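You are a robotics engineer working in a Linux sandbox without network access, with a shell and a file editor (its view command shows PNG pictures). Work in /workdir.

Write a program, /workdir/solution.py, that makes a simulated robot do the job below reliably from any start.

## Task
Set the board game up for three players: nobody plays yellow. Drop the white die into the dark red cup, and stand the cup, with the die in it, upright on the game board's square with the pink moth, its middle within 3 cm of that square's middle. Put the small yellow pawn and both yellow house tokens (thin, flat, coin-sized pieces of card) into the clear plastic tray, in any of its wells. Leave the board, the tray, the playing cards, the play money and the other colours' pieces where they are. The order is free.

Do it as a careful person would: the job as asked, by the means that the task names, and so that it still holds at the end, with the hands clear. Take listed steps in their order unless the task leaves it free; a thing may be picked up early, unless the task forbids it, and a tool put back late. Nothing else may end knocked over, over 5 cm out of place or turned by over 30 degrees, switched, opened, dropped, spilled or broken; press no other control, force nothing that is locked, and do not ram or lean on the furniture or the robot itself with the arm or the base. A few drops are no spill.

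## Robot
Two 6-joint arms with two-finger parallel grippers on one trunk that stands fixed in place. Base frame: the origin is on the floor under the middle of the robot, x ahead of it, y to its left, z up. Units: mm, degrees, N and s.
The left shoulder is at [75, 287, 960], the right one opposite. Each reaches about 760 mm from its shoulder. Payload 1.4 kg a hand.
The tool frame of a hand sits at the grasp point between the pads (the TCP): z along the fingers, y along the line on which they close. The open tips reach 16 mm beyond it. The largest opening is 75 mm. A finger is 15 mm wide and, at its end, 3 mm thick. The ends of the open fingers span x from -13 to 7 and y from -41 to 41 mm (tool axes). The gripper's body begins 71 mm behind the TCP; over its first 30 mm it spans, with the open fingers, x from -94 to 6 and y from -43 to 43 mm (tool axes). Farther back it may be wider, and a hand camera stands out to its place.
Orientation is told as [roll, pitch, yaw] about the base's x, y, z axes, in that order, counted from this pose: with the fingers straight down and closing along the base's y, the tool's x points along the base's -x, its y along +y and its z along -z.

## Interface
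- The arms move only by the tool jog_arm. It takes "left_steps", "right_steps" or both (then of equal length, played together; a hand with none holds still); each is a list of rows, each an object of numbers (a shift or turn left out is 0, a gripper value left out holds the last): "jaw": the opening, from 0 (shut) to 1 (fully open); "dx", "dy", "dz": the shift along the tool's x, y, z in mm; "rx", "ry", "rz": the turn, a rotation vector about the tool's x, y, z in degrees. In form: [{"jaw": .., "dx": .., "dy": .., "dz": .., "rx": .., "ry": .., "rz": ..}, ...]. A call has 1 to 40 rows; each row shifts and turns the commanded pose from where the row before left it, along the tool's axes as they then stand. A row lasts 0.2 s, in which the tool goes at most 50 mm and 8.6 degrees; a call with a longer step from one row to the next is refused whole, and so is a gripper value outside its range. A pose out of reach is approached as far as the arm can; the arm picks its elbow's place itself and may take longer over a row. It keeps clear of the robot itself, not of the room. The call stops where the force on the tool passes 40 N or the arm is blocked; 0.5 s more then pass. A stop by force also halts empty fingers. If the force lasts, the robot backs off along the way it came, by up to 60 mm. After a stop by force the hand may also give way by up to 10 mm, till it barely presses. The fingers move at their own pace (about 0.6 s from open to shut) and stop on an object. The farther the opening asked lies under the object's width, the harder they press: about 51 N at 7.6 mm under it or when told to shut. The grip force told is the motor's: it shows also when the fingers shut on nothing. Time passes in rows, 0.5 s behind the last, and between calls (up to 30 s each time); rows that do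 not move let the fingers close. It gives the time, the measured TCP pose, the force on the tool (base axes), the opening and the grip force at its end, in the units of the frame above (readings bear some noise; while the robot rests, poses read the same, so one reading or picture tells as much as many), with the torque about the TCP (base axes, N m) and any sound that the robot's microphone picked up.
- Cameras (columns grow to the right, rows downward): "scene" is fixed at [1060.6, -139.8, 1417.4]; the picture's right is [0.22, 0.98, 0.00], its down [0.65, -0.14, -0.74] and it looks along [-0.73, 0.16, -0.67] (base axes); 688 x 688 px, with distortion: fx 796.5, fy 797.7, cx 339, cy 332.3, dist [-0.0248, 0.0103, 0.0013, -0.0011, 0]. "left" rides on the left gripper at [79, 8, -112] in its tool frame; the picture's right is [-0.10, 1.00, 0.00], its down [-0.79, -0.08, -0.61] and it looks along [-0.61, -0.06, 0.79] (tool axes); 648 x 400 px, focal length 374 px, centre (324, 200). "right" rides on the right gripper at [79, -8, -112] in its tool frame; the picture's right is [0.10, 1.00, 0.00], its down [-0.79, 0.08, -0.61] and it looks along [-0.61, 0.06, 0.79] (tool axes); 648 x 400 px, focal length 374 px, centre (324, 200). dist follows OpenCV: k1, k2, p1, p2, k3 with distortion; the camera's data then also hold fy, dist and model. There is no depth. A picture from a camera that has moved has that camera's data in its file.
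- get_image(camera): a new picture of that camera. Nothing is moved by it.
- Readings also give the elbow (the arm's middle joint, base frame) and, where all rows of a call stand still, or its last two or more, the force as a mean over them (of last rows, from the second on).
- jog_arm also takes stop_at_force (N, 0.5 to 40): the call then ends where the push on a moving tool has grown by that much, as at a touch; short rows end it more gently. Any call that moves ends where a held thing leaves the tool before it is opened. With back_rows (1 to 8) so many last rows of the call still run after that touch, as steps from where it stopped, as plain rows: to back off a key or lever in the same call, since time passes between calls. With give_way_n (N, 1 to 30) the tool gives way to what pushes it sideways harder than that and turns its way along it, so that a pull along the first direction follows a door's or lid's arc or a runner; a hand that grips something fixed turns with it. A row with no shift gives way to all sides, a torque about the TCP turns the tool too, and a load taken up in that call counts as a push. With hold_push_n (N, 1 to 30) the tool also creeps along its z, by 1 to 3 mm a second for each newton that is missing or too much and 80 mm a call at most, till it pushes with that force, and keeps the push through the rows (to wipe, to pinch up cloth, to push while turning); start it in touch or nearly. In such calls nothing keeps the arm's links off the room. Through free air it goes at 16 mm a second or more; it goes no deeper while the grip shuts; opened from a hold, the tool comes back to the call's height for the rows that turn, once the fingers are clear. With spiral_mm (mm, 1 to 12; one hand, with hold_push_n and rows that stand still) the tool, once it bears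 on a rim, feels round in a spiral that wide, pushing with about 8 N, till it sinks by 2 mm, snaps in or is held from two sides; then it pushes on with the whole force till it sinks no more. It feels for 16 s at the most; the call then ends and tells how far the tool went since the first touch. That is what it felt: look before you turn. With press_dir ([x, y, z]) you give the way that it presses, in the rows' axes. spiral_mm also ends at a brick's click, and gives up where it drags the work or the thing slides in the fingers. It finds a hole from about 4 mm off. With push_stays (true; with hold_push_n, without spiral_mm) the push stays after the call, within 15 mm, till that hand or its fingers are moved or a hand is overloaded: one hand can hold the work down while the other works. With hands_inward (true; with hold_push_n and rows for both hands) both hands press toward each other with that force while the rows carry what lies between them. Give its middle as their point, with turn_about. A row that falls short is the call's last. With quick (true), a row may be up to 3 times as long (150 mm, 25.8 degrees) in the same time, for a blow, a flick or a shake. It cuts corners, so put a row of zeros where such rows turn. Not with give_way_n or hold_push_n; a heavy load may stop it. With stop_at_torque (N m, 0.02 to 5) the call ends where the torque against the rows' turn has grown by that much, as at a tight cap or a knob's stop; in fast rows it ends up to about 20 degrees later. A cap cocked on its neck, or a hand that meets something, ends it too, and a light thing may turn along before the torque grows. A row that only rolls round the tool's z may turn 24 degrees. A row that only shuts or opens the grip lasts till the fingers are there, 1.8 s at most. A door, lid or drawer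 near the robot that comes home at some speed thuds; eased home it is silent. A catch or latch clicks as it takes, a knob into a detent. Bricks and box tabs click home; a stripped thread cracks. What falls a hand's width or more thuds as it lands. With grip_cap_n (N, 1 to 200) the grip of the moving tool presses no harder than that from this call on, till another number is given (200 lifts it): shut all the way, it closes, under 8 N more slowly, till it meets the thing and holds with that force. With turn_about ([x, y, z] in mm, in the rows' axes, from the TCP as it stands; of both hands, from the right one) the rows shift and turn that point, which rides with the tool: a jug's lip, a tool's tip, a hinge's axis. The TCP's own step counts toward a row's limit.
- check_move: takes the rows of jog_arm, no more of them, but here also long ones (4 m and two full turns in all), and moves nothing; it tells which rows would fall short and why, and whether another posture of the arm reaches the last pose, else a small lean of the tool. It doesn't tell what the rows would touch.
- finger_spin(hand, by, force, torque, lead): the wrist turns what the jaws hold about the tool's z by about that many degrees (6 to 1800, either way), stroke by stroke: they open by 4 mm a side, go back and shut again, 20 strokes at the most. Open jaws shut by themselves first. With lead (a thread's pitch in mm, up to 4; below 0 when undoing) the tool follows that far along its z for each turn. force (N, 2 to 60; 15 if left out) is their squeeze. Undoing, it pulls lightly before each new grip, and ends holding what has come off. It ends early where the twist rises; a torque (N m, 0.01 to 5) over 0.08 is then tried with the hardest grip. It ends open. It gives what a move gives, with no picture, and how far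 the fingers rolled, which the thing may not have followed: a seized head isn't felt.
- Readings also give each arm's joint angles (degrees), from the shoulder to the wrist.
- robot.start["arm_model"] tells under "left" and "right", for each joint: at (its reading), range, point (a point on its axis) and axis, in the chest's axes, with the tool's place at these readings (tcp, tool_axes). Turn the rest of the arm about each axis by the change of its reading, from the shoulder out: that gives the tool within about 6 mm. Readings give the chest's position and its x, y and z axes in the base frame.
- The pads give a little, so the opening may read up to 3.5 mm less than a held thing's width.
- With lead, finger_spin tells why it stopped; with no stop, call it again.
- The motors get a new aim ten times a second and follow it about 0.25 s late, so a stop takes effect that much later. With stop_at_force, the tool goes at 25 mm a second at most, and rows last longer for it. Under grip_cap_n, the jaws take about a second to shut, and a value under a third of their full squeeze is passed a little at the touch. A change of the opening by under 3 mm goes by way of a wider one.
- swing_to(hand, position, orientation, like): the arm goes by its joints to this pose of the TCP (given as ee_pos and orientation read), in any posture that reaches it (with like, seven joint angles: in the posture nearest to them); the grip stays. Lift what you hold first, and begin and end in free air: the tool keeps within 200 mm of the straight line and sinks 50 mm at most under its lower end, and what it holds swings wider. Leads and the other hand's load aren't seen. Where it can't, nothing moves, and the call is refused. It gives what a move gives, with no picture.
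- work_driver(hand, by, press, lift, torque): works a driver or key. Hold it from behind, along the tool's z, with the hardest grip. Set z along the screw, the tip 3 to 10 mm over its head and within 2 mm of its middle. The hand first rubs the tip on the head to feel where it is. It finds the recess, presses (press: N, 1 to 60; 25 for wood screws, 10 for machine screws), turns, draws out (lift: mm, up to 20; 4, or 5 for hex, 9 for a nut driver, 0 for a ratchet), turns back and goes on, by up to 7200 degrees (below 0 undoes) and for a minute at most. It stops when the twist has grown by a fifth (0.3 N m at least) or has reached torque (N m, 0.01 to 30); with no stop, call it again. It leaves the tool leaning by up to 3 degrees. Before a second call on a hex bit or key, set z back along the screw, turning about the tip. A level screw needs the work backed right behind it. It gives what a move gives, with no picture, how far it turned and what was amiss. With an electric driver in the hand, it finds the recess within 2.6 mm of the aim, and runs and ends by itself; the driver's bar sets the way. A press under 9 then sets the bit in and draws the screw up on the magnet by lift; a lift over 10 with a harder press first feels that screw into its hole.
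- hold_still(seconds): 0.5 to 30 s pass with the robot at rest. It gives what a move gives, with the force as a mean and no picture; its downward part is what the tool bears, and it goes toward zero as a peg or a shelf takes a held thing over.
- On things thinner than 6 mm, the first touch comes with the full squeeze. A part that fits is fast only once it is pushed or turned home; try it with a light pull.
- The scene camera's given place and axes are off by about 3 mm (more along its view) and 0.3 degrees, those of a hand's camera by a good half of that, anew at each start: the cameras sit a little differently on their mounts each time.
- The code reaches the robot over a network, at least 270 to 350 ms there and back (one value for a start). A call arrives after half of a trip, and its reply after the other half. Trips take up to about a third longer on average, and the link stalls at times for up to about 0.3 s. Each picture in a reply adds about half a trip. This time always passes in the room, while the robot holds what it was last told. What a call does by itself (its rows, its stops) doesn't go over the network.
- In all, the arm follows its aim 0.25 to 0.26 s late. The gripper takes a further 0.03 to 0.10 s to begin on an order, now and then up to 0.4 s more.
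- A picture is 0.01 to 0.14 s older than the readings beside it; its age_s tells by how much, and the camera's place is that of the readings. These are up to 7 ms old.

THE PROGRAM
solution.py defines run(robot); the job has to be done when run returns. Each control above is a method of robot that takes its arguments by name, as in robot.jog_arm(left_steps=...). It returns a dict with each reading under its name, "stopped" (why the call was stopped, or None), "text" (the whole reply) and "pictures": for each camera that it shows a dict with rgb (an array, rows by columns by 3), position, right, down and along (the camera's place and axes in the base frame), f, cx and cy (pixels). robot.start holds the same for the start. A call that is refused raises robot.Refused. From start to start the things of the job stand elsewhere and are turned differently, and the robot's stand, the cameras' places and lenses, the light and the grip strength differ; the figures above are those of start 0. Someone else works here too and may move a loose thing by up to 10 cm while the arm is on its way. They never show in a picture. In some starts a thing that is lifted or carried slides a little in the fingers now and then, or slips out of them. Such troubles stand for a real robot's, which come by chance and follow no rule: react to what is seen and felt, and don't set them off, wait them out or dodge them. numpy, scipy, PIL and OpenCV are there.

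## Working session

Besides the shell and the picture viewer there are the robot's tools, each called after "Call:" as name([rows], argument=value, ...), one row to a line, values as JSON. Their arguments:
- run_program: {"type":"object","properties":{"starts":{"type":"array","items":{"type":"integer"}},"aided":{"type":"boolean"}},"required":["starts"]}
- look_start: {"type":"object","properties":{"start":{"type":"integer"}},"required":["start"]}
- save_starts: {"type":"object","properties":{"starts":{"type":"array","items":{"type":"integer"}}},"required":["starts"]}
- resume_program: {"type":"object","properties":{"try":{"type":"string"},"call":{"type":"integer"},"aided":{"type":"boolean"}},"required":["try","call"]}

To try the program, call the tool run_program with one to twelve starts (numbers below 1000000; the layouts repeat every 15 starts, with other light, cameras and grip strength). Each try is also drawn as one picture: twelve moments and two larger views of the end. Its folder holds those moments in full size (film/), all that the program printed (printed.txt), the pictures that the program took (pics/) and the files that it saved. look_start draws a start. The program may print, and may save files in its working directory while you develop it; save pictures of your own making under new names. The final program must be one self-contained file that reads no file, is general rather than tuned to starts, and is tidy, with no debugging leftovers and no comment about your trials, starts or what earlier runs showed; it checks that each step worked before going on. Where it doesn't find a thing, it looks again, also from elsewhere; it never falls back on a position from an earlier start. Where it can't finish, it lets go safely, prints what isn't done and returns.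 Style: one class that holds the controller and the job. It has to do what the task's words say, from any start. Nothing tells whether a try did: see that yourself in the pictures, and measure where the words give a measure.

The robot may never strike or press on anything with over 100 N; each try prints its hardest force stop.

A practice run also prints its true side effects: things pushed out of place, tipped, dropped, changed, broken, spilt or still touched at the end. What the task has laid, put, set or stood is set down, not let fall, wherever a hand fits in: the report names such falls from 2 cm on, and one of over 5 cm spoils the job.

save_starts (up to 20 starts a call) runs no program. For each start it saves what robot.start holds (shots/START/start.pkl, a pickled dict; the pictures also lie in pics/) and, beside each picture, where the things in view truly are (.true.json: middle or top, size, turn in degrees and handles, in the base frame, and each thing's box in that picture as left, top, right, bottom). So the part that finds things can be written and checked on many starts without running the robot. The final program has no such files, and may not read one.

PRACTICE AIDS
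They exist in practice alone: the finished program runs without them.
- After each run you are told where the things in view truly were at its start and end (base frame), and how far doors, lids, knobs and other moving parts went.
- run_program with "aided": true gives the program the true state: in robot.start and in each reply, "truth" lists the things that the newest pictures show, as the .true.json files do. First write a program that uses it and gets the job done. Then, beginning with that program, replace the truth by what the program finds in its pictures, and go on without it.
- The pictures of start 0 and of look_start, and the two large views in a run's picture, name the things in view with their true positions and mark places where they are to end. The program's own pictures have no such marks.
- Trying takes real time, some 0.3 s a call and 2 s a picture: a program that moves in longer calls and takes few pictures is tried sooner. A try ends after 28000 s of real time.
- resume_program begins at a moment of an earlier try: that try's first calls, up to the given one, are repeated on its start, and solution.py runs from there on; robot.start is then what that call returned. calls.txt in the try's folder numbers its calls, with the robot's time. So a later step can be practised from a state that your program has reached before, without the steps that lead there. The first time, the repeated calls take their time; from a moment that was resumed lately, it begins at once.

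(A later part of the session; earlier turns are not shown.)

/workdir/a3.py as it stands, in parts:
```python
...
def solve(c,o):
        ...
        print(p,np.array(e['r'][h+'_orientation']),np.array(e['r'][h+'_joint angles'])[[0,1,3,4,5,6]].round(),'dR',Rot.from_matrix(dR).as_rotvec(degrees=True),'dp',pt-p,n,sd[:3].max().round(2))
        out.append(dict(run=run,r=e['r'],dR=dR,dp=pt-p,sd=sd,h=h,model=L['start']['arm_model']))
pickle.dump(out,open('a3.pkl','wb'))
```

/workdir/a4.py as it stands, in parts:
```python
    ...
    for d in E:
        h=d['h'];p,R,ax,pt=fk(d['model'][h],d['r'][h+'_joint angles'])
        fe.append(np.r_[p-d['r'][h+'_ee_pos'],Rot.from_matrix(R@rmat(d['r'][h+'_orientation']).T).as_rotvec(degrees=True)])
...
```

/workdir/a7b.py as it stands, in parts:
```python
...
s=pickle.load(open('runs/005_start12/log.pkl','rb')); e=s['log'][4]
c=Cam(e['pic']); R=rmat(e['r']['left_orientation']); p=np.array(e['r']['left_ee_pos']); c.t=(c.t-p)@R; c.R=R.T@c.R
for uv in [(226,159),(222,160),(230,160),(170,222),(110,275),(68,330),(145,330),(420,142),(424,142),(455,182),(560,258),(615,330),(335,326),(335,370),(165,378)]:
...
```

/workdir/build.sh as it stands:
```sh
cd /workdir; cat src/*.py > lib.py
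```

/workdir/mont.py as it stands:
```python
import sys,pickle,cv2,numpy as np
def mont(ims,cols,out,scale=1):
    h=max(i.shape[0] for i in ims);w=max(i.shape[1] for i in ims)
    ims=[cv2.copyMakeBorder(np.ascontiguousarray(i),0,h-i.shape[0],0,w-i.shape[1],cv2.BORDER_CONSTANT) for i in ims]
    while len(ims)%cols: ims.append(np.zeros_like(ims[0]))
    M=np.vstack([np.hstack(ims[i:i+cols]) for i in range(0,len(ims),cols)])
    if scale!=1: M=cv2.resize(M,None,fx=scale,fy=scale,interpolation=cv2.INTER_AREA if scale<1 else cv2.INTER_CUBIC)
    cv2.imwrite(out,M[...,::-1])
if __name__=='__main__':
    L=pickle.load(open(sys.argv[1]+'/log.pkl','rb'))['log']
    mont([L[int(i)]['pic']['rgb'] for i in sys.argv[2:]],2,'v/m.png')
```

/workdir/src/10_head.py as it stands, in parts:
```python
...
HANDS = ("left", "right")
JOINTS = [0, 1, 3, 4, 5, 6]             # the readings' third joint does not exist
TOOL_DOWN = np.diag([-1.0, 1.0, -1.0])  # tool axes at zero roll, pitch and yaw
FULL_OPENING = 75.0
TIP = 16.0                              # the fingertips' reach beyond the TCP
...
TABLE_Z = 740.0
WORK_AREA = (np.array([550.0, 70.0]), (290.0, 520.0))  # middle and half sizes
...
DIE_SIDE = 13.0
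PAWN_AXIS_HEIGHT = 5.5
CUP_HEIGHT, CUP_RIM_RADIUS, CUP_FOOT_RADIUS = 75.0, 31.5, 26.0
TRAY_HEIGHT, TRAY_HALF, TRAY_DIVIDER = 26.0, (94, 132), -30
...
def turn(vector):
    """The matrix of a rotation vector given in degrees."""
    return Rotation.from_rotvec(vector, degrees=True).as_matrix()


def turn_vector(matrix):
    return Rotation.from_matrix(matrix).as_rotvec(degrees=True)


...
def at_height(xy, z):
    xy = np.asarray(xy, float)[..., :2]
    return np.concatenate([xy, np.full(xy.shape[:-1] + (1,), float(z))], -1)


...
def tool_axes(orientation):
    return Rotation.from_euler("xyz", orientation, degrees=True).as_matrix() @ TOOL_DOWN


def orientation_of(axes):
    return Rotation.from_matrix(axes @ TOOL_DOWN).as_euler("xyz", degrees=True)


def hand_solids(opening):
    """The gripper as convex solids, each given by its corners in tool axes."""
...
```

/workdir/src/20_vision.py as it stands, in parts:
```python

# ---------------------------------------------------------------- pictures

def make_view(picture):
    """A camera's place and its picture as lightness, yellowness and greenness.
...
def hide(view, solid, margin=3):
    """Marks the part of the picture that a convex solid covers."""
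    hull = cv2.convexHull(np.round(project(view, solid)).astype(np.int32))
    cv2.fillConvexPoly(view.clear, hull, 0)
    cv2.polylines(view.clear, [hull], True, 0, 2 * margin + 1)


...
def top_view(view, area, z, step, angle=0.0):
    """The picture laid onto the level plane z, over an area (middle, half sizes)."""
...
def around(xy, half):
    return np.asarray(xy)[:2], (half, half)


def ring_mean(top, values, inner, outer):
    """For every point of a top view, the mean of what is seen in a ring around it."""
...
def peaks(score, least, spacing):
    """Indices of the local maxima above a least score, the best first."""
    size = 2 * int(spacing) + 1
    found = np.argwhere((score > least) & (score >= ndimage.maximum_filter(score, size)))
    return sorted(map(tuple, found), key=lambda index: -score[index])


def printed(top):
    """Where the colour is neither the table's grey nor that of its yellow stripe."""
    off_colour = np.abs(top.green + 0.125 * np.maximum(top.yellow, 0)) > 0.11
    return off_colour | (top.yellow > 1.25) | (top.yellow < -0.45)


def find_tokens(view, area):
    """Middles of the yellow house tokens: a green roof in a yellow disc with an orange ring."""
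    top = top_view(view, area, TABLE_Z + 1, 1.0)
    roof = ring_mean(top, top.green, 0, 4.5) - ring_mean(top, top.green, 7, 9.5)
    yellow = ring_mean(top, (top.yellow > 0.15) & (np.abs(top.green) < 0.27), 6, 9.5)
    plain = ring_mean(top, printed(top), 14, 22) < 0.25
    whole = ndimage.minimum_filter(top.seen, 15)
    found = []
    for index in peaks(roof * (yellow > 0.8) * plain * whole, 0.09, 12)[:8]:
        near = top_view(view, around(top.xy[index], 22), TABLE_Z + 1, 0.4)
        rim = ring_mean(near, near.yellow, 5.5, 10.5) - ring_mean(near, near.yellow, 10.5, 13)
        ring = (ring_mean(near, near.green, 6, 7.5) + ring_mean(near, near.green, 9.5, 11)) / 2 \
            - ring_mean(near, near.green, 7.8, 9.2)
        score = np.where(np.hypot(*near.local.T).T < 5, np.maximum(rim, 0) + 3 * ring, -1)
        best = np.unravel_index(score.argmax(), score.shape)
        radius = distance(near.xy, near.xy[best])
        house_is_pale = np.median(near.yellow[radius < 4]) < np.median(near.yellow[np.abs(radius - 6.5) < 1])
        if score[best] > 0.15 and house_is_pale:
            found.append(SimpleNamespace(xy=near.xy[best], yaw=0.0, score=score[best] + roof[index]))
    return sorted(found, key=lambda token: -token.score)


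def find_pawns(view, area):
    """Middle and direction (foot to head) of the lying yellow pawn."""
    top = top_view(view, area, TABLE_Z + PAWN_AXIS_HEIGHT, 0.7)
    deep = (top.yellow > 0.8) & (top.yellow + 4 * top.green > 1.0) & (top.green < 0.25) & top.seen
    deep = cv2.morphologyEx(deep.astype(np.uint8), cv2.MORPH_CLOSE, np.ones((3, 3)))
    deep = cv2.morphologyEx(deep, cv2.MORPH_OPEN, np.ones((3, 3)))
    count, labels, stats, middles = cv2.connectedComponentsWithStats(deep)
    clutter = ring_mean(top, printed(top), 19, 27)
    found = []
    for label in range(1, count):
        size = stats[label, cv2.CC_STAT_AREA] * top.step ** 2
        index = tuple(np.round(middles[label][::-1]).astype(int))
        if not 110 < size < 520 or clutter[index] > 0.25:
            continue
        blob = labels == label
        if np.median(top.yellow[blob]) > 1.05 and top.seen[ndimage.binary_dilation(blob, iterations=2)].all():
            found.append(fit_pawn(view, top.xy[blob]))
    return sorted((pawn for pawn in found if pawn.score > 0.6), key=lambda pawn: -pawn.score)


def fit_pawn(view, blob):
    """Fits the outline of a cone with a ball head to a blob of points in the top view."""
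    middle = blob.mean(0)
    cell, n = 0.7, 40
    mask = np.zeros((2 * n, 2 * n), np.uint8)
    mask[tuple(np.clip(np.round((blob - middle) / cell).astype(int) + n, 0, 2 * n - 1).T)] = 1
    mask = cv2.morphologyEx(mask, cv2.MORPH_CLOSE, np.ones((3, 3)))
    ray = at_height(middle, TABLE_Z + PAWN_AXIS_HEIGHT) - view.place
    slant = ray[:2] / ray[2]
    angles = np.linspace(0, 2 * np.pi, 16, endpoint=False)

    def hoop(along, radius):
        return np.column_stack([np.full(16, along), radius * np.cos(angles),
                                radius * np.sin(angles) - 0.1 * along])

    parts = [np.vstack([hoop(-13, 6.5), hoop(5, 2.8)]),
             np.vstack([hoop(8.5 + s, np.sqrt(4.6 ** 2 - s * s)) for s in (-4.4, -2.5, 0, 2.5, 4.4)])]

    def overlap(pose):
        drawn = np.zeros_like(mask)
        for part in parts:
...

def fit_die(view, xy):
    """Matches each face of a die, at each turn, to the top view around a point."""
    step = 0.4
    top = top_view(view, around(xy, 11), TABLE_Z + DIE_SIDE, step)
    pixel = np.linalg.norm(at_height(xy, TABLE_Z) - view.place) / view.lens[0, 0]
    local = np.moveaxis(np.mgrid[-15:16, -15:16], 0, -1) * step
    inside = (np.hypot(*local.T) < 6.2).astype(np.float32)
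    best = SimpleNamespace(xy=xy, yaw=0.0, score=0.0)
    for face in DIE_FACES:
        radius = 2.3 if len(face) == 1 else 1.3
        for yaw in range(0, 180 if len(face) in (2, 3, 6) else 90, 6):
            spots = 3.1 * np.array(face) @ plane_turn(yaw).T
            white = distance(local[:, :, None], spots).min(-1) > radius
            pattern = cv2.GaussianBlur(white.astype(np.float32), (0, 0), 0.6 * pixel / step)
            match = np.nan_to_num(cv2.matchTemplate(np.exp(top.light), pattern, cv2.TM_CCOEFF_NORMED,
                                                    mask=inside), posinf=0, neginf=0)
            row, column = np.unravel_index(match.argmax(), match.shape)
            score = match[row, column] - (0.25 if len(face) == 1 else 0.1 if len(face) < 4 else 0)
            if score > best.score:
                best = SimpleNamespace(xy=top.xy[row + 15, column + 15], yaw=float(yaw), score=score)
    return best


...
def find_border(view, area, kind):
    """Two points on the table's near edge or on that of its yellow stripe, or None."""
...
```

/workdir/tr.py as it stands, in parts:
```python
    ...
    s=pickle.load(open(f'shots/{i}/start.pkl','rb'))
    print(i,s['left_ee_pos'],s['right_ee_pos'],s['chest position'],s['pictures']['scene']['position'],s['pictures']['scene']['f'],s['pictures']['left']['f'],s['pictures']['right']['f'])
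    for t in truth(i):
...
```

```bash
cd /workdir; python3 - <<'E'
import re
s=open('src/20_vision.py').read()
a=s.index('def find_pawns'); b=s.index('def fit_die')
s=s[:a]+'''def find_pawns(view, area):
    """Middle and lengthwise direction of the yellow pawn: a small, deep yellow, oblong blob."""
    top = top_view(view, area, TABLE_Z + PAWN_AXIS_HEIGHT, 0.7)
    deep = (top.yellow > 0.7) & (top.yellow + 4 * top.green > 0.9) & (top.green < 0.25) & top.seen
    deep = cv2.morphologyEx(deep.astype(np.uint8), cv2.MORPH_CLOSE, np.ones((3, 3)))
    deep = cv2.morphologyEx(deep, cv2.MORPH_OPEN, np.ones((3, 3)))
    count, labels, stats, middles = cv2.connectedComponentsWithStats(deep)
    clutter = ring_mean(top, printed(top), 19, 27)
    whole = ndimage.minimum_filter(top.seen, 5)
    found = []
    for label in range(1, count):
        size = stats[label, cv2.CC_STAT_AREA] * top.step ** 2
        index = tuple(np.round(middles[label][::-1]).astype(int))
        if not 100 < size < 450 or clutter[index] > 0.25:
            continue
        blob = labels == label
        points, depth = top.xy[blob], np.median(top.yellow[blob])
        axis = np.linalg.eigh(np.cov(points.T))[1][:, 1]
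        if depth > 1.05 and 17 < np.ptp(points @ axis) < 35 and whole[blob].all():
            yaw = np.degrees(np.arctan2(axis[1], axis[0]))
            found.append(SimpleNamespace(xy=points.mean(0), yaw=yaw, score=depth))
    return sorted(found, key=lambda pawn: -pawn.score)


def find_dice(view, area):
    """Middle and turn of the die: a small cluster of dark pips on white, on plain ground."""
    top = top_view(view, area, TABLE_Z + DIE_SIDE / 2, 0.7)
    lightness = np.minimum(top.light, cv2.medianBlur(top.light, 5) + 0.2)
    disc = cv2.getStructuringElement(cv2.MORPH_ELLIPSE, (9, 9))
    closed = cv2.morphologyEx(lightness, cv2.MORPH_CLOSE, disc)
    pips = np.clip(closed - lightness - 0.05, 0, 0.5) * (closed > -1.3)
    cluster = ring_mean(top, pips, 0, 8) - 3 * ring_mean(top, pips, 14, 28)
    white = ring_mean(top, (top.yellow > 0.35) | (np.abs(top.green) > 0.15), 0, 7) < 0.3
    plain = ring_mean(top, printed(top), 14, 28) < 0.4
    whole = ndimage.minimum_filter(top.seen, 19)
    likely = peaks(cluster * white * plain * whole, 0.015, 14)[:4]
    found = [fit_die(view, top.xy[index]) for index in likely]
    return sorted((die for die in found if die.score > 0.68), key=lambda die: -die.score)


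'''+s[b:]
s=s.replace("if score[best] > 0.15 and house_is_pale:","if score[best] > 0.2 and house_is_pale:")
open('src/20_vision.py','w').write(s)
E
cat > src/30_kin.py <<'E'

# ---------------------------------------------------------------- the arm's model

def arm_pose(model, angles):
    """TCP, tool axes, joint axes and joint places (chest frame) at six joint angles."""
    rotation, shift, axes, places = np.eye(3), np.zeros(3), [], []
    for joint, angle in zip(JOINTS, angles):
        axis, place = np.array(model["axis"][joint]), np.array(model["point"][joint])
        axes.append(rotation @ axis)
        places.append(rotation @ place + shift)
        own = cv2.Rodrigues(axis * np.radians(angle - model["at"][joint]))[0]
        shift = shift + rotation @ (place - own @ place)
        rotation = rotation @ own
    return SimpleNamespace(tcp=rotation @ model["tcp"] + shift, joint_axes=np.array(axes),
                           axes=rotation @ np.array(model["tool_axes"]).T, places=np.array(places))


def joint_room(model, tcp, axes):
    """By how many degrees the joints stay inside their ranges at a pose; negative if out of reach."""
    low, high = np.array(model["range"])[JOINTS].T
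    low[2] = ELBOW_NEARLY_STRAIGHT
    angles = np.array(model["at"])[JOINTS]
    for _ in range(25):
        pose = arm_pose(model, angles)
        miss = np.r_[tcp - pose.tcp, 200 * cv2.Rodrigues(axes @ pose.axes.T)[0].ravel()]
        if np.abs(miss).max() < 0.5:
            return min((angles - low).min(), (high - angles).min())
        jacobian = np.hstack([np.cross(pose.joint_axes, pose.tcp - pose.places), 200 * pose.joint_axes]).T
        step = np.degrees(np.linalg.solve(jacobian.T @ jacobian + 100 * np.eye(6), jacobian.T @ miss))
        angles = angles + step * min(1, 30 / np.abs(step).max())
    return -90.0


def moved(view, pivot, error):
    """The view after a turn (error[:3]) about a pivot and a shift (error[3:])."""
    rotation = turn(error[:3])
    place = pivot + rotation @ (view.place - pivot) + error[3:]
    return SimpleNamespace(**{**vars(view), "axes": rotation @ view.axes, "place": place})

E
sed -i 's/^FULL_OPENING = 75.0/ELBOW_NEARLY_STRAIGHT = 24.0\nFULL_OPENING = 75.0/' src/10_head.py
cat > src/40_ctrl.py <<'E'

# Per kind of thing: its finder, the height at which it is seen, and how well it is located
# from half a metre away.
KINDS = {
    "token": SimpleNamespace(find=find_tokens, height=1.0, noise=0.8),
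    "pawn": SimpleNamespace(find=find_pawns, height=PAWN_AXIS_HEIGHT, noise=2.0),
    "die": SimpleNamespace(find=find_dice, height=DIE_SIDE, noise=1.0),
    "cup": SimpleNamespace(find=find_cups, height=CUP_HEIGHT / 2, noise=3.0),
    "moth": SimpleNamespace(find=find_moths, height=1.0, noise=2.5),
    "tray": SimpleNamespace(find=find_trays, height=TRAY_HEIGHT, noise=3.0),
}
BORDER_NOISE = {"stripe": 0.7, "edge": 1.2}


class BoardGameSetter:
    """The controller and the job.

    The hands and the scene camera truly lie somewhat off their readings.  One Kalman
    filter holds these errors together with the places of the things and of the table's
    borders; every picture updates it, and all poses are planned as true poses.
    """

    def __init__(self, robot):
        self.robot = robot
        self.reading = robot.start
        self.models = robot.start["arm_model"]
        self.chest = np.array(robot.start["chest position"], float)
        self.command = {hand: self.read_pose(hand) for hand in HANDS}
        self.state, self.covariance = np.zeros(0), np.zeros((0, 0))
        self.error_slots = {"scene": self.add_unknowns([0.3] * 3 + [3.5] * 3)}
        for hand in HANDS:
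            self.error_slots[hand] = self.add_unknowns(
                [1.4] * 6 + [0.6] * 3 + [3, 3, 2] + [1.5] * 6 + HAND_PLAY)
        self.borders = {kind: self.add_unknowns([500, 0.2]) for kind in BORDER_NOISE}
        self.things = []

    # ------------------------------------------------------------ estimation

    def add_unknowns(self, spreads, values=0.0):
        slots = np.arange(len(spreads)) + len(self.state)
        self.state = np.pad(self.state, (0, len(spreads)))
        self.covariance = np.pad(self.covariance, (0, len(spreads)))
        self.state[slots] = values
        self.covariance[slots, slots] = np.square(spreads)
        return slots

    def surprise(self, rows, miss, noise):
        """How many standard deviations a measurement lies off its prediction."""
        spread = rows @ self.covariance @ rows.T + noise ** 2 * np.eye(len(miss))
        return np.sqrt(miss @ np.linalg.solve(spread, miss))

    def absorb(self, rows, miss, noise):
        spread = rows @ self.covariance @ rows.T + noise ** 2 * np.eye(len(miss))
        gain = self.covariance @ rows.T @ np.linalg.inv(spread)
        self.state = self.state + gain @ miss
        self.covariance = self.covariance - gain @ spread @ gain.T

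    def read_pose(self, hand):
        return (np.array(self.reading[hand + "_ee_pos"], float),
                tool_axes(self.reading[hand + "_orientation"]))

    def arm(self, hand):
        return arm_pose(self.models[hand], np.array(self.reading[hand + "_joint angles"])[JOINTS])

    def error_basis(self, camera):
        """Maps the filter's state to the present turn and shift error of a camera or hand."""
        basis = np.zeros((6, len(self.state)))
        if camera == "scene":
            basis[:, self.error_slots[camera]] = np.eye(6)
        else:
            x, y = (self.read_pose(camera)[0][:2] - [430, 0]) / 200
            joints = np.vstack([self.arm(camera).joint_axes.T, np.zeros((3, 6))])
            shift = np.eye(6)[:, 3:]
            basis[:, self.error_slots[camera]] = np.hstack([joints, np.eye(6), x * shift, y * shift, np.eye(6)])
        return basis

    def true_pose(self, hand):
        error = self.error_basis(hand) @ self.state
        tcp, axes = self.read_pose(hand)
        return tcp + error[3:], turn(error[:3]) @ axes

    def corrected(self, shot):
        return moved(shot.view, shot.pivot, self.error_basis(shot.camera) @ self.state)

    def sighting(self, shot, ray, z):
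        """Where a ray (camera axes) meets the plane z, and how that depends on the state."""
        view = self.corrected(shot)
        ray = view.axes @ ray
        point = view.place + ray * (z - view.place[2]) / ray[2]
        motion = np.hstack([np.radians(np.cross(np.eye(3), point - shot.pivot).T), np.eye(3)])
        onto_plane = np.column_stack([np.eye(2), -ray[:2] / ray[2]])
        return point[:2], onto_plane @ motion @ self.error_basis(shot.camera)

    def place_of(self, thing):
        return self.state[thing.slots].copy()

    def edge_x(self, y):
        offset, slope = self.state[self.borders["edge"]]
        return offset + slope * y

    # ------------------------------------------------------------ looking

    def shoot(self, camera):
        view = make_view(self.robot.get_image(camera=camera)["pictures"][camera])
        if camera == "scene":
            pivot = view.place
        else:
            pivot, axes = self.read_pose(camera)
            for solid in hand_solids(self.reading[camera + "_width"]):
                hide(view, solid @ axes.T + pivot)
            play = self.error_slots[camera][-6:]
            self.state[play] = 0
            self.covariance[play] = self.covariance[:, play] = 0
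            self.covariance[play, play] = np.square(HAND_PLAY)
        return SimpleNamespace(camera=camera, view=view, pivot=pivot)

    def note_borders(self, shot, area):
        for kind, slots in self.borders.items():
            view = self.corrected(shot)
            points = find_border(view, area, kind)
            for ray in [] if points is None else (at_height(points, TABLE_Z) - view.place) @ view.axes:
                (x, y), rows = self.sighting(shot, ray, TABLE_Z)
                rows = -rows[:1]
                rows[0, slots] = 1, y
                miss = np.array([x - self.state[slots] @ [1, y]])
                if self.surprise(rows, miss, BORDER_NOISE[kind]) < 4:
                    self.absorb(rows, miss, BORDER_NOISE[kind])

    def note_things(self, shot, kind, area):
        """Enters what a picture shows of one kind of thing and returns those things."""
        view = self.corrected(shot)
        z = TABLE_Z + KINDS[kind].height
        unseen = [thing for thing in self.things if thing.kind == kind]
        seen = []
        for found in KINDS[kind].find(view, area):
            ray = (at_height(found.xy, z) - view.place) @ view.axes
            noise = KINDS[kind].noise * np.clip(np.linalg.norm(ray) / 500, 0.5, 1.2)

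            def compare(thing):
                xy, rows = self.sighting(shot, ray, z)
                rows = -rows
                rows[[0, 1], thing.slots] = 1
                return rows, xy - self.place_of(thing), noise

            thing = min(unseen, key=lambda known: self.surprise(*compare(known)), default=None)
            if thing is None or self.surprise(*compare(thing)) > 3.5:
                thing = SimpleNamespace(kind=kind, slots=self.add_unknowns([200, 200], found.xy))
                self.things.append(thing)
            else:
                unseen = [other for other in unseen if other is not thing]
            self.absorb(*compare(thing))
            thing.yaw, thing.score = found.yaw, found.score
            seen.append(thing)
        return seen

    def look(self, camera, kinds, area=WORK_AREA):
        shot = self.shoot(camera)
        self.note_borders(shot, WORK_AREA)
        return {kind: self.note_things(shot, kind, area) for kind in kinds}

    # ------------------------------------------------------------ moving

    def opening(self, hand):
        return self.reading[hand + "_width"]

    def jog(self, hand, tcp, axes, opening=None, stride=30.0, rest=0, **options):
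        """Takes the commanded pose along a straight line; tells whether it got there."""
        start, now = self.command[hand]
        twist = turn_vector(now.T @ axes)
        count = int(np.ceil(max(np.linalg.norm(tcp - start) / stride, np.linalg.norm(twist) / 7, 1)))
        rows = []
        for _ in range(count):
            step = np.r_[now.T @ (tcp - start), twist] / count
            rows.append(dict(zip(("dx", "dy", "dz", "rx", "ry", "rz"), step.tolist())))
            now = now @ turn(twist / count)
        if opening is not None:
            rows[0]["jaw"] = float(np.clip(opening / FULL_OPENING, 0, 1))
        rows += [{"dx": 0.0}] * rest
        self.reading = self.robot.jog_arm(**{hand + "_steps": rows}, **options)
        arrived = not self.reading["stopped"] and not any("out of reach" in key for key in self.reading)
        self.command[hand] = (tcp, axes) if arrived else self.read_pose(hand)
        return arrived

    def go(self, hand, tcp, axes, **options):
        """A free move to a true pose; it ends some millimetres off."""
        error = self.error_basis(hand) @ self.state
        return self.jog(hand, tcp - error[3:], turn(-error[:3]) @ axes, **options)

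    def steer(self, hand, tcp, axes, **options):
        """A short move to a true pose that also makes up for the arm's present lag."""
        now, now_axes = self.true_pose(hand)
        command, command_axes = self.command[hand]
        return self.jog(hand, command + tcp - now, axes @ now_axes.T @ command_axes, **options)

    def swing(self, hand, tcp, orientation):
        self.reading = self.robot.swing_to(hand=hand, position=list(map(float, tcp)),
                                           orientation=list(map(float, orientation)))
        self.command[hand] = np.array(tcp, float), tool_axes(orientation)

    def park(self, hand):
        self.swing(hand, PARK * [1, 1 if hand == "left" else -1, 1], [0, 0, 0])
E
cat >> src/10_head.py <<'E'
HAND_PLAY = [0.2] * 3 + [1.0] * 3       # the part of a hand's error that changes with every move
PARK = np.array([240.0, 300.0, 1000.0])

E
sh build.sh; python3 t1.py token,pawn,die
cat > solution.py <<'E'
import sys; sys.path.insert(0,'/workdir')
from lib import *
import pickle
np.set_printoptions(precision=1,suppress=True,linewidth=200)
class X(BoardGameSetter):
    def show(s,h,tag):
        p,R=s.true_pose(h); B=s.error_basis(h); sd=np.sqrt(np.diag(B@s.covariance@B.T))
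        print(tag,'true',p,orientation_of(R),'err',B@s.state,'sd',sd.round(1),'lag',s.read_pose(h)[0]-s.command[h][0],'w',s.opening(h),s.reading[h+'_grasp_force'],'Fz',s.reading[h+'_wrist_force'][2],s.reading['stopped'] or '')
def run(robot):
    s=X(robot); h='left'
    s.park('left'); s.park('right')
    s.look('scene',['token','pawn','cup','moth'])
    tok=max([t for t in s.things if t.kind=='token' and t.score>.4],key=lambda t:s.place_of(t)[1])
    print([(t.kind,s.place_of(t)) for t in s.things])
    xy=s.place_of(tok); A=tool_axes([0,0,0])
    s.go(h,at_height(xy+[-20,0],900),A,rest=1); s.look(h,['token','pawn']); s.show(h,'high')
    for roll,pitch in [(0,0),(0,-3),(0,-6),(0,-10),(1.5,0),(-1.5,0),(3,0),(-3,0),(0,3)]:
        A=tool_axes([roll,pitch,0]); print('--- roll,pitch',roll,pitch)
        s.go(h,at_height(xy,830),A,opening=40,rest=1,grip_cap_n=10)
        s.go(h,at_height(xy,785),A,stride=15,rest=1)
        r=s.look(h,['token'],around(xy,60))['token']
        if not r: print('lost'); break
        xy=s.place_of(r[0]); print(xy,r[0].score)
        s.steer(h,at_height(xy,768),A,stride=6,rest=1)
        s.steer(h,at_height(xy,748),A,stride=5,rest=1); s.show(h,'down')
        s.jog(h,*s.command[h],opening=0,rest=5); print('shut',s.opening(h),s.reading[h+'_grasp_force'])
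        s.go(h,at_height(xy,775),A,stride=8,rest=1); print('up',s.opening(h))
        robot.get_image(camera=h)
        if s.opening(h)>10:
            s.go(h,at_height(xy,750),A,stride=5,rest=1)
        s.jog(h,*s.command[h],opening=40,rest=2)
E
```

```text
0 | token [-0.2  0. ] s0.66 [ 0.4 -0.2] s0.64 | pawn [ 0.1 -1.5] 174 s1.33 | die COUNT [-0.5  0.3] 0 s0.82 [281.2 -91.9] -24 s0.70
1 | token [ 1.  -0.4] s0.62 [0.4 0. ] s0.61 | pawn [ 1.3 -2.2] 174 s1.29 | die COUNT [ 0.7 -0.2] -1 s0.86 [ 277.6 -128.6] 11 s0.79 [-164.3 -426. ] 11 s0.75
2 | token [ 0.6 -0.8] s0.58 [ 0.4 -0.2] s0.54 | pawn [ 1.1 -1.9] 170 s1.15 | die COUNT [ 140.6 -279.5] 44 s0.78 [  65.7 -217.4] 44 s0.75 [-105.6 -412.7] -4 s0.74
3 | token [0.2 0.6] s0.64 [0.2 0.4] s0.61 | pawn [ 0.1 -1.3] 172 s1.26 | die COUNT [-0.7  0.7] -1 s0.84 [305.8 -91.1] -19 s0.81 [  53.3 -194. ] 23 s0.73
4 | token [0.2 0.4] s0.58 [-0.2  0.4] s0.57 | pawn [ 0.2 -1.7] 175 s1.23 | die COUNT [-0.4  0.6] -3 s0.82 [ 157.5 -317.3] 39 s0.70 [35.7  9.7] -39 s0.69
5 | token [ 1.  -0.2] s0.51 [0.4 0. ] s0.50 | pawn [ 0.6 -2.3] 169 s1.20 | die [ 153.8 -285.9] -23 s0.69
6 | token [0.  0.8] s0.64 [-0.2 -0.2] s0.48 | pawn [-0.2 -3.6] -180 s1.09 | die [-0.1  0.8] -5 s0.85
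7 | token [-0.4  0.4] s0.69 [-0.4  0.6] s0.55 | pawn [-0.1 -1.8] 174 s1.18 | die COUNT [-0.5  0.6] -2 s0.86 [ 282.8 -165.4] 10 s0.76
8 | token [-0.2  0.2] s0.80 [-0.2  0. ] s0.76 | pawn [ 1.  -2.2] 172 s1.18 | die COUNT [0.7 0.4] 1 s0.85 [  40.3 -178.2] -35 s0.74
9 | token [0.  0.6] s0.60 [0.2 0.4] s0.58 | pawn [-0.2 -1.7] 175 s1.24 | die COUNT [-0.6  0.7] -1 s0.83 [ 312.8 -100.7] -31 s0.75
10 | token [0.  0.2] s0.72 [1.4 1. ] s0.63 | pawn [ 1.7 -2. ] 171 s1.15 | die [ 129.6 -242.4] 1 s0.77
11 | token [0.4 0.2] s0.66 [ 0.4 -0.2] s0.56 | pawn [ 0.4 -1.8] 168 s1.30 | die COUNT [339.7 -40.5] 5 s0.74 [-0.6  0.5] -1 s0.71
12 | token [0.6 0.4] s0.64 [ 0.4 -0.2] s0.62 | pawn [ 0.7 -1.3] 173 s1.38 | die [-0.1  0.6] -2 s0.86
13 | token [0.6 1. ] s0.78 [0.6 0.8] s0.78 | pawn [ 1.1 -1.1] 173 s1.34 | die COUNT [0.4 1. ] 1 s0.77 [341.  -75.4] -23 s0.75
14 | token [ 0.6 -0.4] s0.53 [ 0.8 -0.4] s0.47 | pawn [-0.1 -3. ] 180 s1.11 | die COUNT [-0.2  1.9] -1 s0.85 [ -70.4 -224.7] -43 s0.72 [192.9 161.9] -31 s0.68
{'token': 0.69, 'pawn': 0.63, 'die': 2.73}
```

Call:
run_program(starts=[5,1])

```text
start 5: the program ran to its end; ended at 170 s after 85 calls; force stops 0; side effects: none; picture: runs/006_start5/film.png
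truly, at the start (base frame, mm): die middle [338.0, -24.0, 746.0], turned -115.0 degrees; dice cup middle [400.0, -83.0, 778.0], turned 178.0 degrees; pink moth square top [495.0, -218.0, 741.0], turned -90.0 degrees; yellow pawn middle [375.0, 53.0, 745.0], turned -90.0 degrees; clear game tray middle [564.0, 93.0, 753.0], turned -12.0 degrees; yellow house token middle [375.0, 190.0, 740.0], turned -105.0 degrees; yellow house token middle [411.0, 344.0, 740.0], turned -18.0 degrees; yellow-backed silver whale card middle [403.0, -246.0, 746.0]; yellow-backed golden moth card middle [401.0, -247.0, 744.0]; yellow-backed night moth card middle [400.0, -247.0, 743.0]; yellow-backed red crane card middle [403.0, -248.0, 745.0]; yellow-backed sand crab card middle [398.0, -249.0, 742.0]; yellow-backed purple crab card middle [394.0, -249.0, 740.0]; yellow-backed turtle card middle [396.0, -251.0, 741.0]; yellow-backed speckled hen card middle [402.0, -250.0, 744.0]; yellow-backed starfish card middle [407.0, -253.0, 742.0]
truly, at the end (base frame, mm): die middle [338.0, -24.0, 746.0], turned -115.0 degrees; dice cup middle [400.0, -83.0, 778.0], turned 178.0 degrees; pink moth square top [495.0, -218.0, 741.0], turned -90.0 degrees; yellow pawn middle [375.0, 53.0, 745.0], turned -90.0 degrees; clear game tray middle [564.0, 93.0, 753.0], turned -12.0 degrees; yellow house token middle [375.0, 190.0, 740.0], turned -105.0 degrees; yellow house token middle [423.0, 323.0, 750.0], turned 1.0 degrees; yellow-backed turtle card middle [396.0, -251.0, 741.0]; yellow-backed purple crab card middle [394.0, -249.0, 740.0]; blue-backed golden carp card middle [405.0, -352.0, 746.0]; yellow-backed sand crab card middle [398.0, -249.0, 742.0]; yellow-backed golden moth card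 middle [401.0, -247.0, 744.0]; yellow-backed silver whale card middle [403.0, -246.0, 746.0]; yellow-backed night moth card middle [400.0, -247.0, 743.0]; yellow-backed red crane card middle [403.0, -248.0, 745.0]; yellow-backed speckled hen card middle [402.0, -250.0, 744.0]
[('token', array([415. , 337.4])), ('token', array([378.8, 184. ])), ('token', array([ 375. , -238.2])), ('pawn', array([379. ,  45.1])), ('cup', array([399.6, -86.6])), ('moth', array([ 496.7, -223.2]))]
high true [392.4 337.8 903.3] [0.6 1.8 3. ] err [ 0.1  1.8  3.  -0.  -1.   0.2] sd [0.7 0.5 0.7 3.8 3.7 2.3] lag [-2.6  1.4  3.1] w 75.2 0.1 Fz -1.0 
--- roll,pitch 0 0
[413.2 342.4] 1.3776393
down true [414.  341.2 755.1] [ 0.  -0.3 -0.2] err [ 0.1  1.8  3.3  0.  -1.5  0.5] sd [0.4 0.4 0.6 3.7 3.6 1.7] lag [ 3.7 -3.7 12.1] w 40.9 0.3 Fz 5.6 
shut 19.4 12.4
up 19.4
--- roll,pitch 0 -3
[413.3 341.5] 1.398057
down true [413.6 341.9 754.6] [-0.1 -2.9 -0.2] err [-0.2  1.6  3.  -0.8  0.3 -0.6] sd [0.3 0.4 0.6 3.7 3.6 1.7] lag [-0.5  0.9  9.2] w 39.5 0.0 Fz 5.5 
shut 19.5 12.2
up 19.5
--- roll,pitch 0 -6
[415.5 337.7] 1.4061345
down true [414.2 336.9 754.5] [-0.1 -5.6 -0.2] err [-0.4  1.7  3.1 -0.4 -0.9 -1.2] sd [0.3 0.4 0.6 3.8 3.7 1.6] lag [ 0.4  0.8 10.9] w 39.5 0.1 Fz 7.8 
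shut 19.7 12.5
up 19.7
--- roll,pitch 0 -10
[418.7 332.9] 1.408083
down true [414.3 332.5 754.7] [-0.  -9.2  0.1] err [-0.7  1.8  3.1 -0.5 -1.  -2.1] sd [0.3 0.4 0.6 3.8 3.7 1.6] lag [-2.7  0.5  9.5] w 38.8 0.1 Fz 8.6 
shut 19.5 12.2
up 19.5
--- roll,pitch 1.5 0
[426.7 330.1] 1.3771154
down true [425.2 331.5 754.9] [ 1.5  0.6 -0.1] err [-0.1  1.5  3.   0.5 -1.  -0.4] sd [0.4 0.4 0.6 3.7 3.7 1.6] lag [-3.7  3.2 10. ] w 40.4 0.0 Fz 4.8 
shut 12.4 6.3
up 1.2
--- roll,pitch -1.5 0
[425.7 322.1] 1.3813376
down true [426.4 323.5 754.2] [-1.4 -0.1 -0.1] err [ 0.   1.7  2.9  0.5 -1.  -0.4] sd [0.4 0.4 0.6 3.7 3.6 1.6] lag [2.7 2.8 9.6] w 40.4 0.0 Fz 4.9 
shut 19.6 8.5
up 19.6
--- roll,pitch 3 0
[426.8 321.7] 1.3760818
down true [427.6 321.9 755.9] [ 3.1 -0.2  0. ] err [-0.   1.4  3.1 -0.3 -0.7 -0. ] sd [0.4 0.4 0.6 3.7 3.6 1.6] lag [0.4 0.7 9.7] w 39.5 0.0 Fz 5.0 
shut 0.1 45.3
up 0.1
--- roll,pitch -3 0
[427.1 327.5] 1.3511893
down true [427.3 328.  754.4] [-2.8 -0.   0. ] err [ 0.1  1.8  2.9  0.4  0.4 -0.5] sd [0.4 0.4 0.6 3.7 3.6 1.6] lag [ 3.7  0.3 11.6] w 40.0 0.0 Fz 6.3 
shut 13.3 6.9
up 0.5
--- roll,pitch 0 3
lost

start 1: the program ran to its end; ended at 184 s after 93 calls; force stops 0; side effects: none; picture: runs/006_start1/film.png
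truly, at the start (base frame, mm): die middle [457.0, 16.0, 746.0], turned 163.0 degrees; dice cup middle [468.0, -107.0, 778.0], turned 98.0 degrees; pink moth square top [545.0, -219.0, 741.0], turned -90.0 degrees; yellow pawn middle [425.0, 53.0, 745.0], turned -90.0 degrees; clear game tray middle [612.0, 191.0, 753.0], turned 126.0 degrees; yellow house token middle [407.0, 153.0, 740.0], turned 81.0 degrees; yellow house token middle [412.0, 309.0, 740.0], turned 82.0 degrees; yellow-backed silver whale card middle [453.0, -247.0, 746.0]; yellow-backed golden moth card middle [450.0, -247.0, 744.0]; yellow-backed white egret card middle [453.0, -247.0, 745.0]; yellow-backed night moth card middle [449.0, -247.0, 743.0]; yellow-backed sand crab card middle [447.0, -249.0, 742.0]; yellow-backed red crane card middle [452.0, -248.0, 745.0]; yellow-backed purple crab card middle [443.0, -249.0, 740.0]; yellow-backed turtle card middle [445.0, -251.0, 741.0]; yellow-backed speckled hen card middle [451.0, -250.0, 744.0]
truly, at the end (base frame, mm): die middle [457.0, 16.0, 746.0], turned 163.0 degrees; dice cup middle [468.0, -107.0, 778.0], turned 98.0 degrees; pink moth square top [545.0, -219.0, 741.0], turned -90.0 degrees; yellow pawn middle [425.0, 53.0, 745.0], turned -90.0 degrees; clear game tray middle [612.0, 191.0, 753.0], turned 126.0 degrees; yellow house token middle [407.0, 153.0, 740.0], turned 81.0 degrees; yellow house token middle [438.0, 304.0, 740.0], turned 74.0 degrees; yellow-backed purple crab card middle [443.0, -249.0, 740.0]; yellow-backed turtle card middle [445.0, -251.0, 741.0]; yellow-backed sand crab card middle [447.0, -249.0, 742.0]; yellow-backed golden moth card middle [450.0, -247.0, 744.0]; yellow-backed night moth card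 middle [449.0, -247.0, 743.0]; blue-backed golden carp card middle [454.0, -352.0, 746.0]; yellow-backed speckled hen card middle [451.0, -250.0, 744.0]; yellow-backed silver whale card middle [453.0, -247.0, 746.0]; yellow-backed red crane card middle [452.0, -248.0, 745.0]
[('token', array([412.6, 142. ])), ('token', array([416.6, 297.6])), ('pawn', array([431.6,  40.6])), ('cup', array([ 472.8, -117. ])), ('moth', array([ 551.3, -226.9]))]
high true [394.9 296.9 901.7] [-1.   2.8  3.3] err [-1.3  2.6  3.5  0.2 -2.4  0.3] sd [0.4 0.4 0.6 3.6 3.4 2.3] lag [-1.9  1.7  1.4] w 75.0 0.1 Fz -0.3 
--- roll,pitch 0 0
[413.1 304.7] 1.3889122
down true [411.9 303.5 753.5] [-0.2  0.2  0.1] err [-1.8  2.7  3.5  0.2 -2.5 -1.4] sd [0.3 0.4 0.5 3.5 3.4 1.8] lag [ 1.8 -2.  10.3] w 40.1 0.0 Fz 6.2 
shut 19.8 11.0
up 19.8
--- roll,pitch 0 -3
[413.4 304.6] 1.4497169
down true [411.3 305.1 752.9] [ 0.1 -2.6  0.2] err [-2.   2.5  3.4 -0.5 -2.5 -2.6] sd [0.2 0.4 0.5 3.5 3.3 1.8] lag [ 0.4 -0.5  9.5] w 39.5 0.1 Fz 5.5 
shut 19.9 7.5
up 19.9
--- roll,pitch 0 -6
[419.8 304.6] 1.434908
down true [419.6 304.2 753.7] [-0.2 -5.9  0.1] err [-2.1  2.6  3.3 -0.  -2.5 -3.1] sd [0.2 0.4 0.5 3.5 3.4 1.7] lag [-0.5  1.4  8.8] w 39.9 0.0 Fz 5.3 
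shut 19.6 13.0
up 19.6
--- roll,pitch 0 -10
[421.2 304.8] 1.4334167
down true [419.5 304.7 753.4] [-0.  -9.5  0.1] err [-2.1  2.5  3.3 -0.9 -2.9 -4.3] sd [0.2 0.4 0.5 3.5 3.4 1.7] lag [ 1.5  0.  10. ] w 39.6 0.1 Fz 6.7 
shut 19.7 6.8
up 19.7
--- roll,pitch 1.5 0
[428. 304.] 1.4151082
down true [428.1 303.9 752.9] [ 1.5  0.  -0.1] err [-1.8  2.4  3.6  0.6 -2.6 -2.7] sd [0.2 0.4 0.5 3.5 3.4 1.7] lag [-0.6  1.2  8.4] w 39.8 0.1 Fz 4.2 
shut 19.6 11.4
up 19.6
--- roll,pitch -1.5 0
[428.9 304. ] 1.3970275
down true [427.5 304.5 753. ] [-1.6  0.  -0.2] err [-1.7  2.4  3.6 -0.1 -2.6 -2.3] sd [0.2 0.4 0.5 3.5 3.4 1.6] lag [1.1 0.8 9.9] w 39.5 0.1 Fz 6.0 
shut 19.9 6.0
up 19.9
--- roll,pitch 3 0
[434.3 303. ] 1.3988265
down true [432.2 302.6 753.9] [3.  0.8 0.1] err [-1.8  2.4  3.6  0.3 -2.6 -2.4] sd [0.2 0.4 0.5 3.5 3.4 1.6] lag [-3.   0.7  9.1] w 39.7 0.1 Fz 3.9 
shut 0.0 25.8
up 0.0
--- roll,pitch -3 0
[434.7 309.2] 1.3782414
down true [436.  309.4 753.2] [-2.9 -0.2  0.1] err [-1.7  2.5  3.5  0.7 -2.7 -2.4] sd [0.2 0.4 0.5 3.6 3.5 1.7] lag [3.5 0.8 8.4] w 40.0 0.1 Fz 4.7 
shut 0.1 19.7
up 0.1
--- roll,pitch 0 3
[434.4 302.9] 1.3497651
down true [434.  302.4 752.9] [ 0.1  3.4 -0.1] err [-1.7  2.4  3.7  1.5 -2.6 -1.8] sd [0.3 0.4 0.5 3.4 3.4 1.6] lag [1.8 1.8 8.4] w 40.1 0.1 Fz 4.5 
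shut 19.7 14.2
up 19.7
```

```bash
cd /workdir; python3 -c "
import cv2,glob
from mont import mont
f=sorted(glob.glob('runs/006_start5/pics/*left.png'))[1:]
print(len(f))
mont([cv2.imread(f[i])[40:280,200:450,::-1] for i in (1,2,8,10,11,14,16,17)],4,'v/m.png',1.3)"
```

```text
18
```

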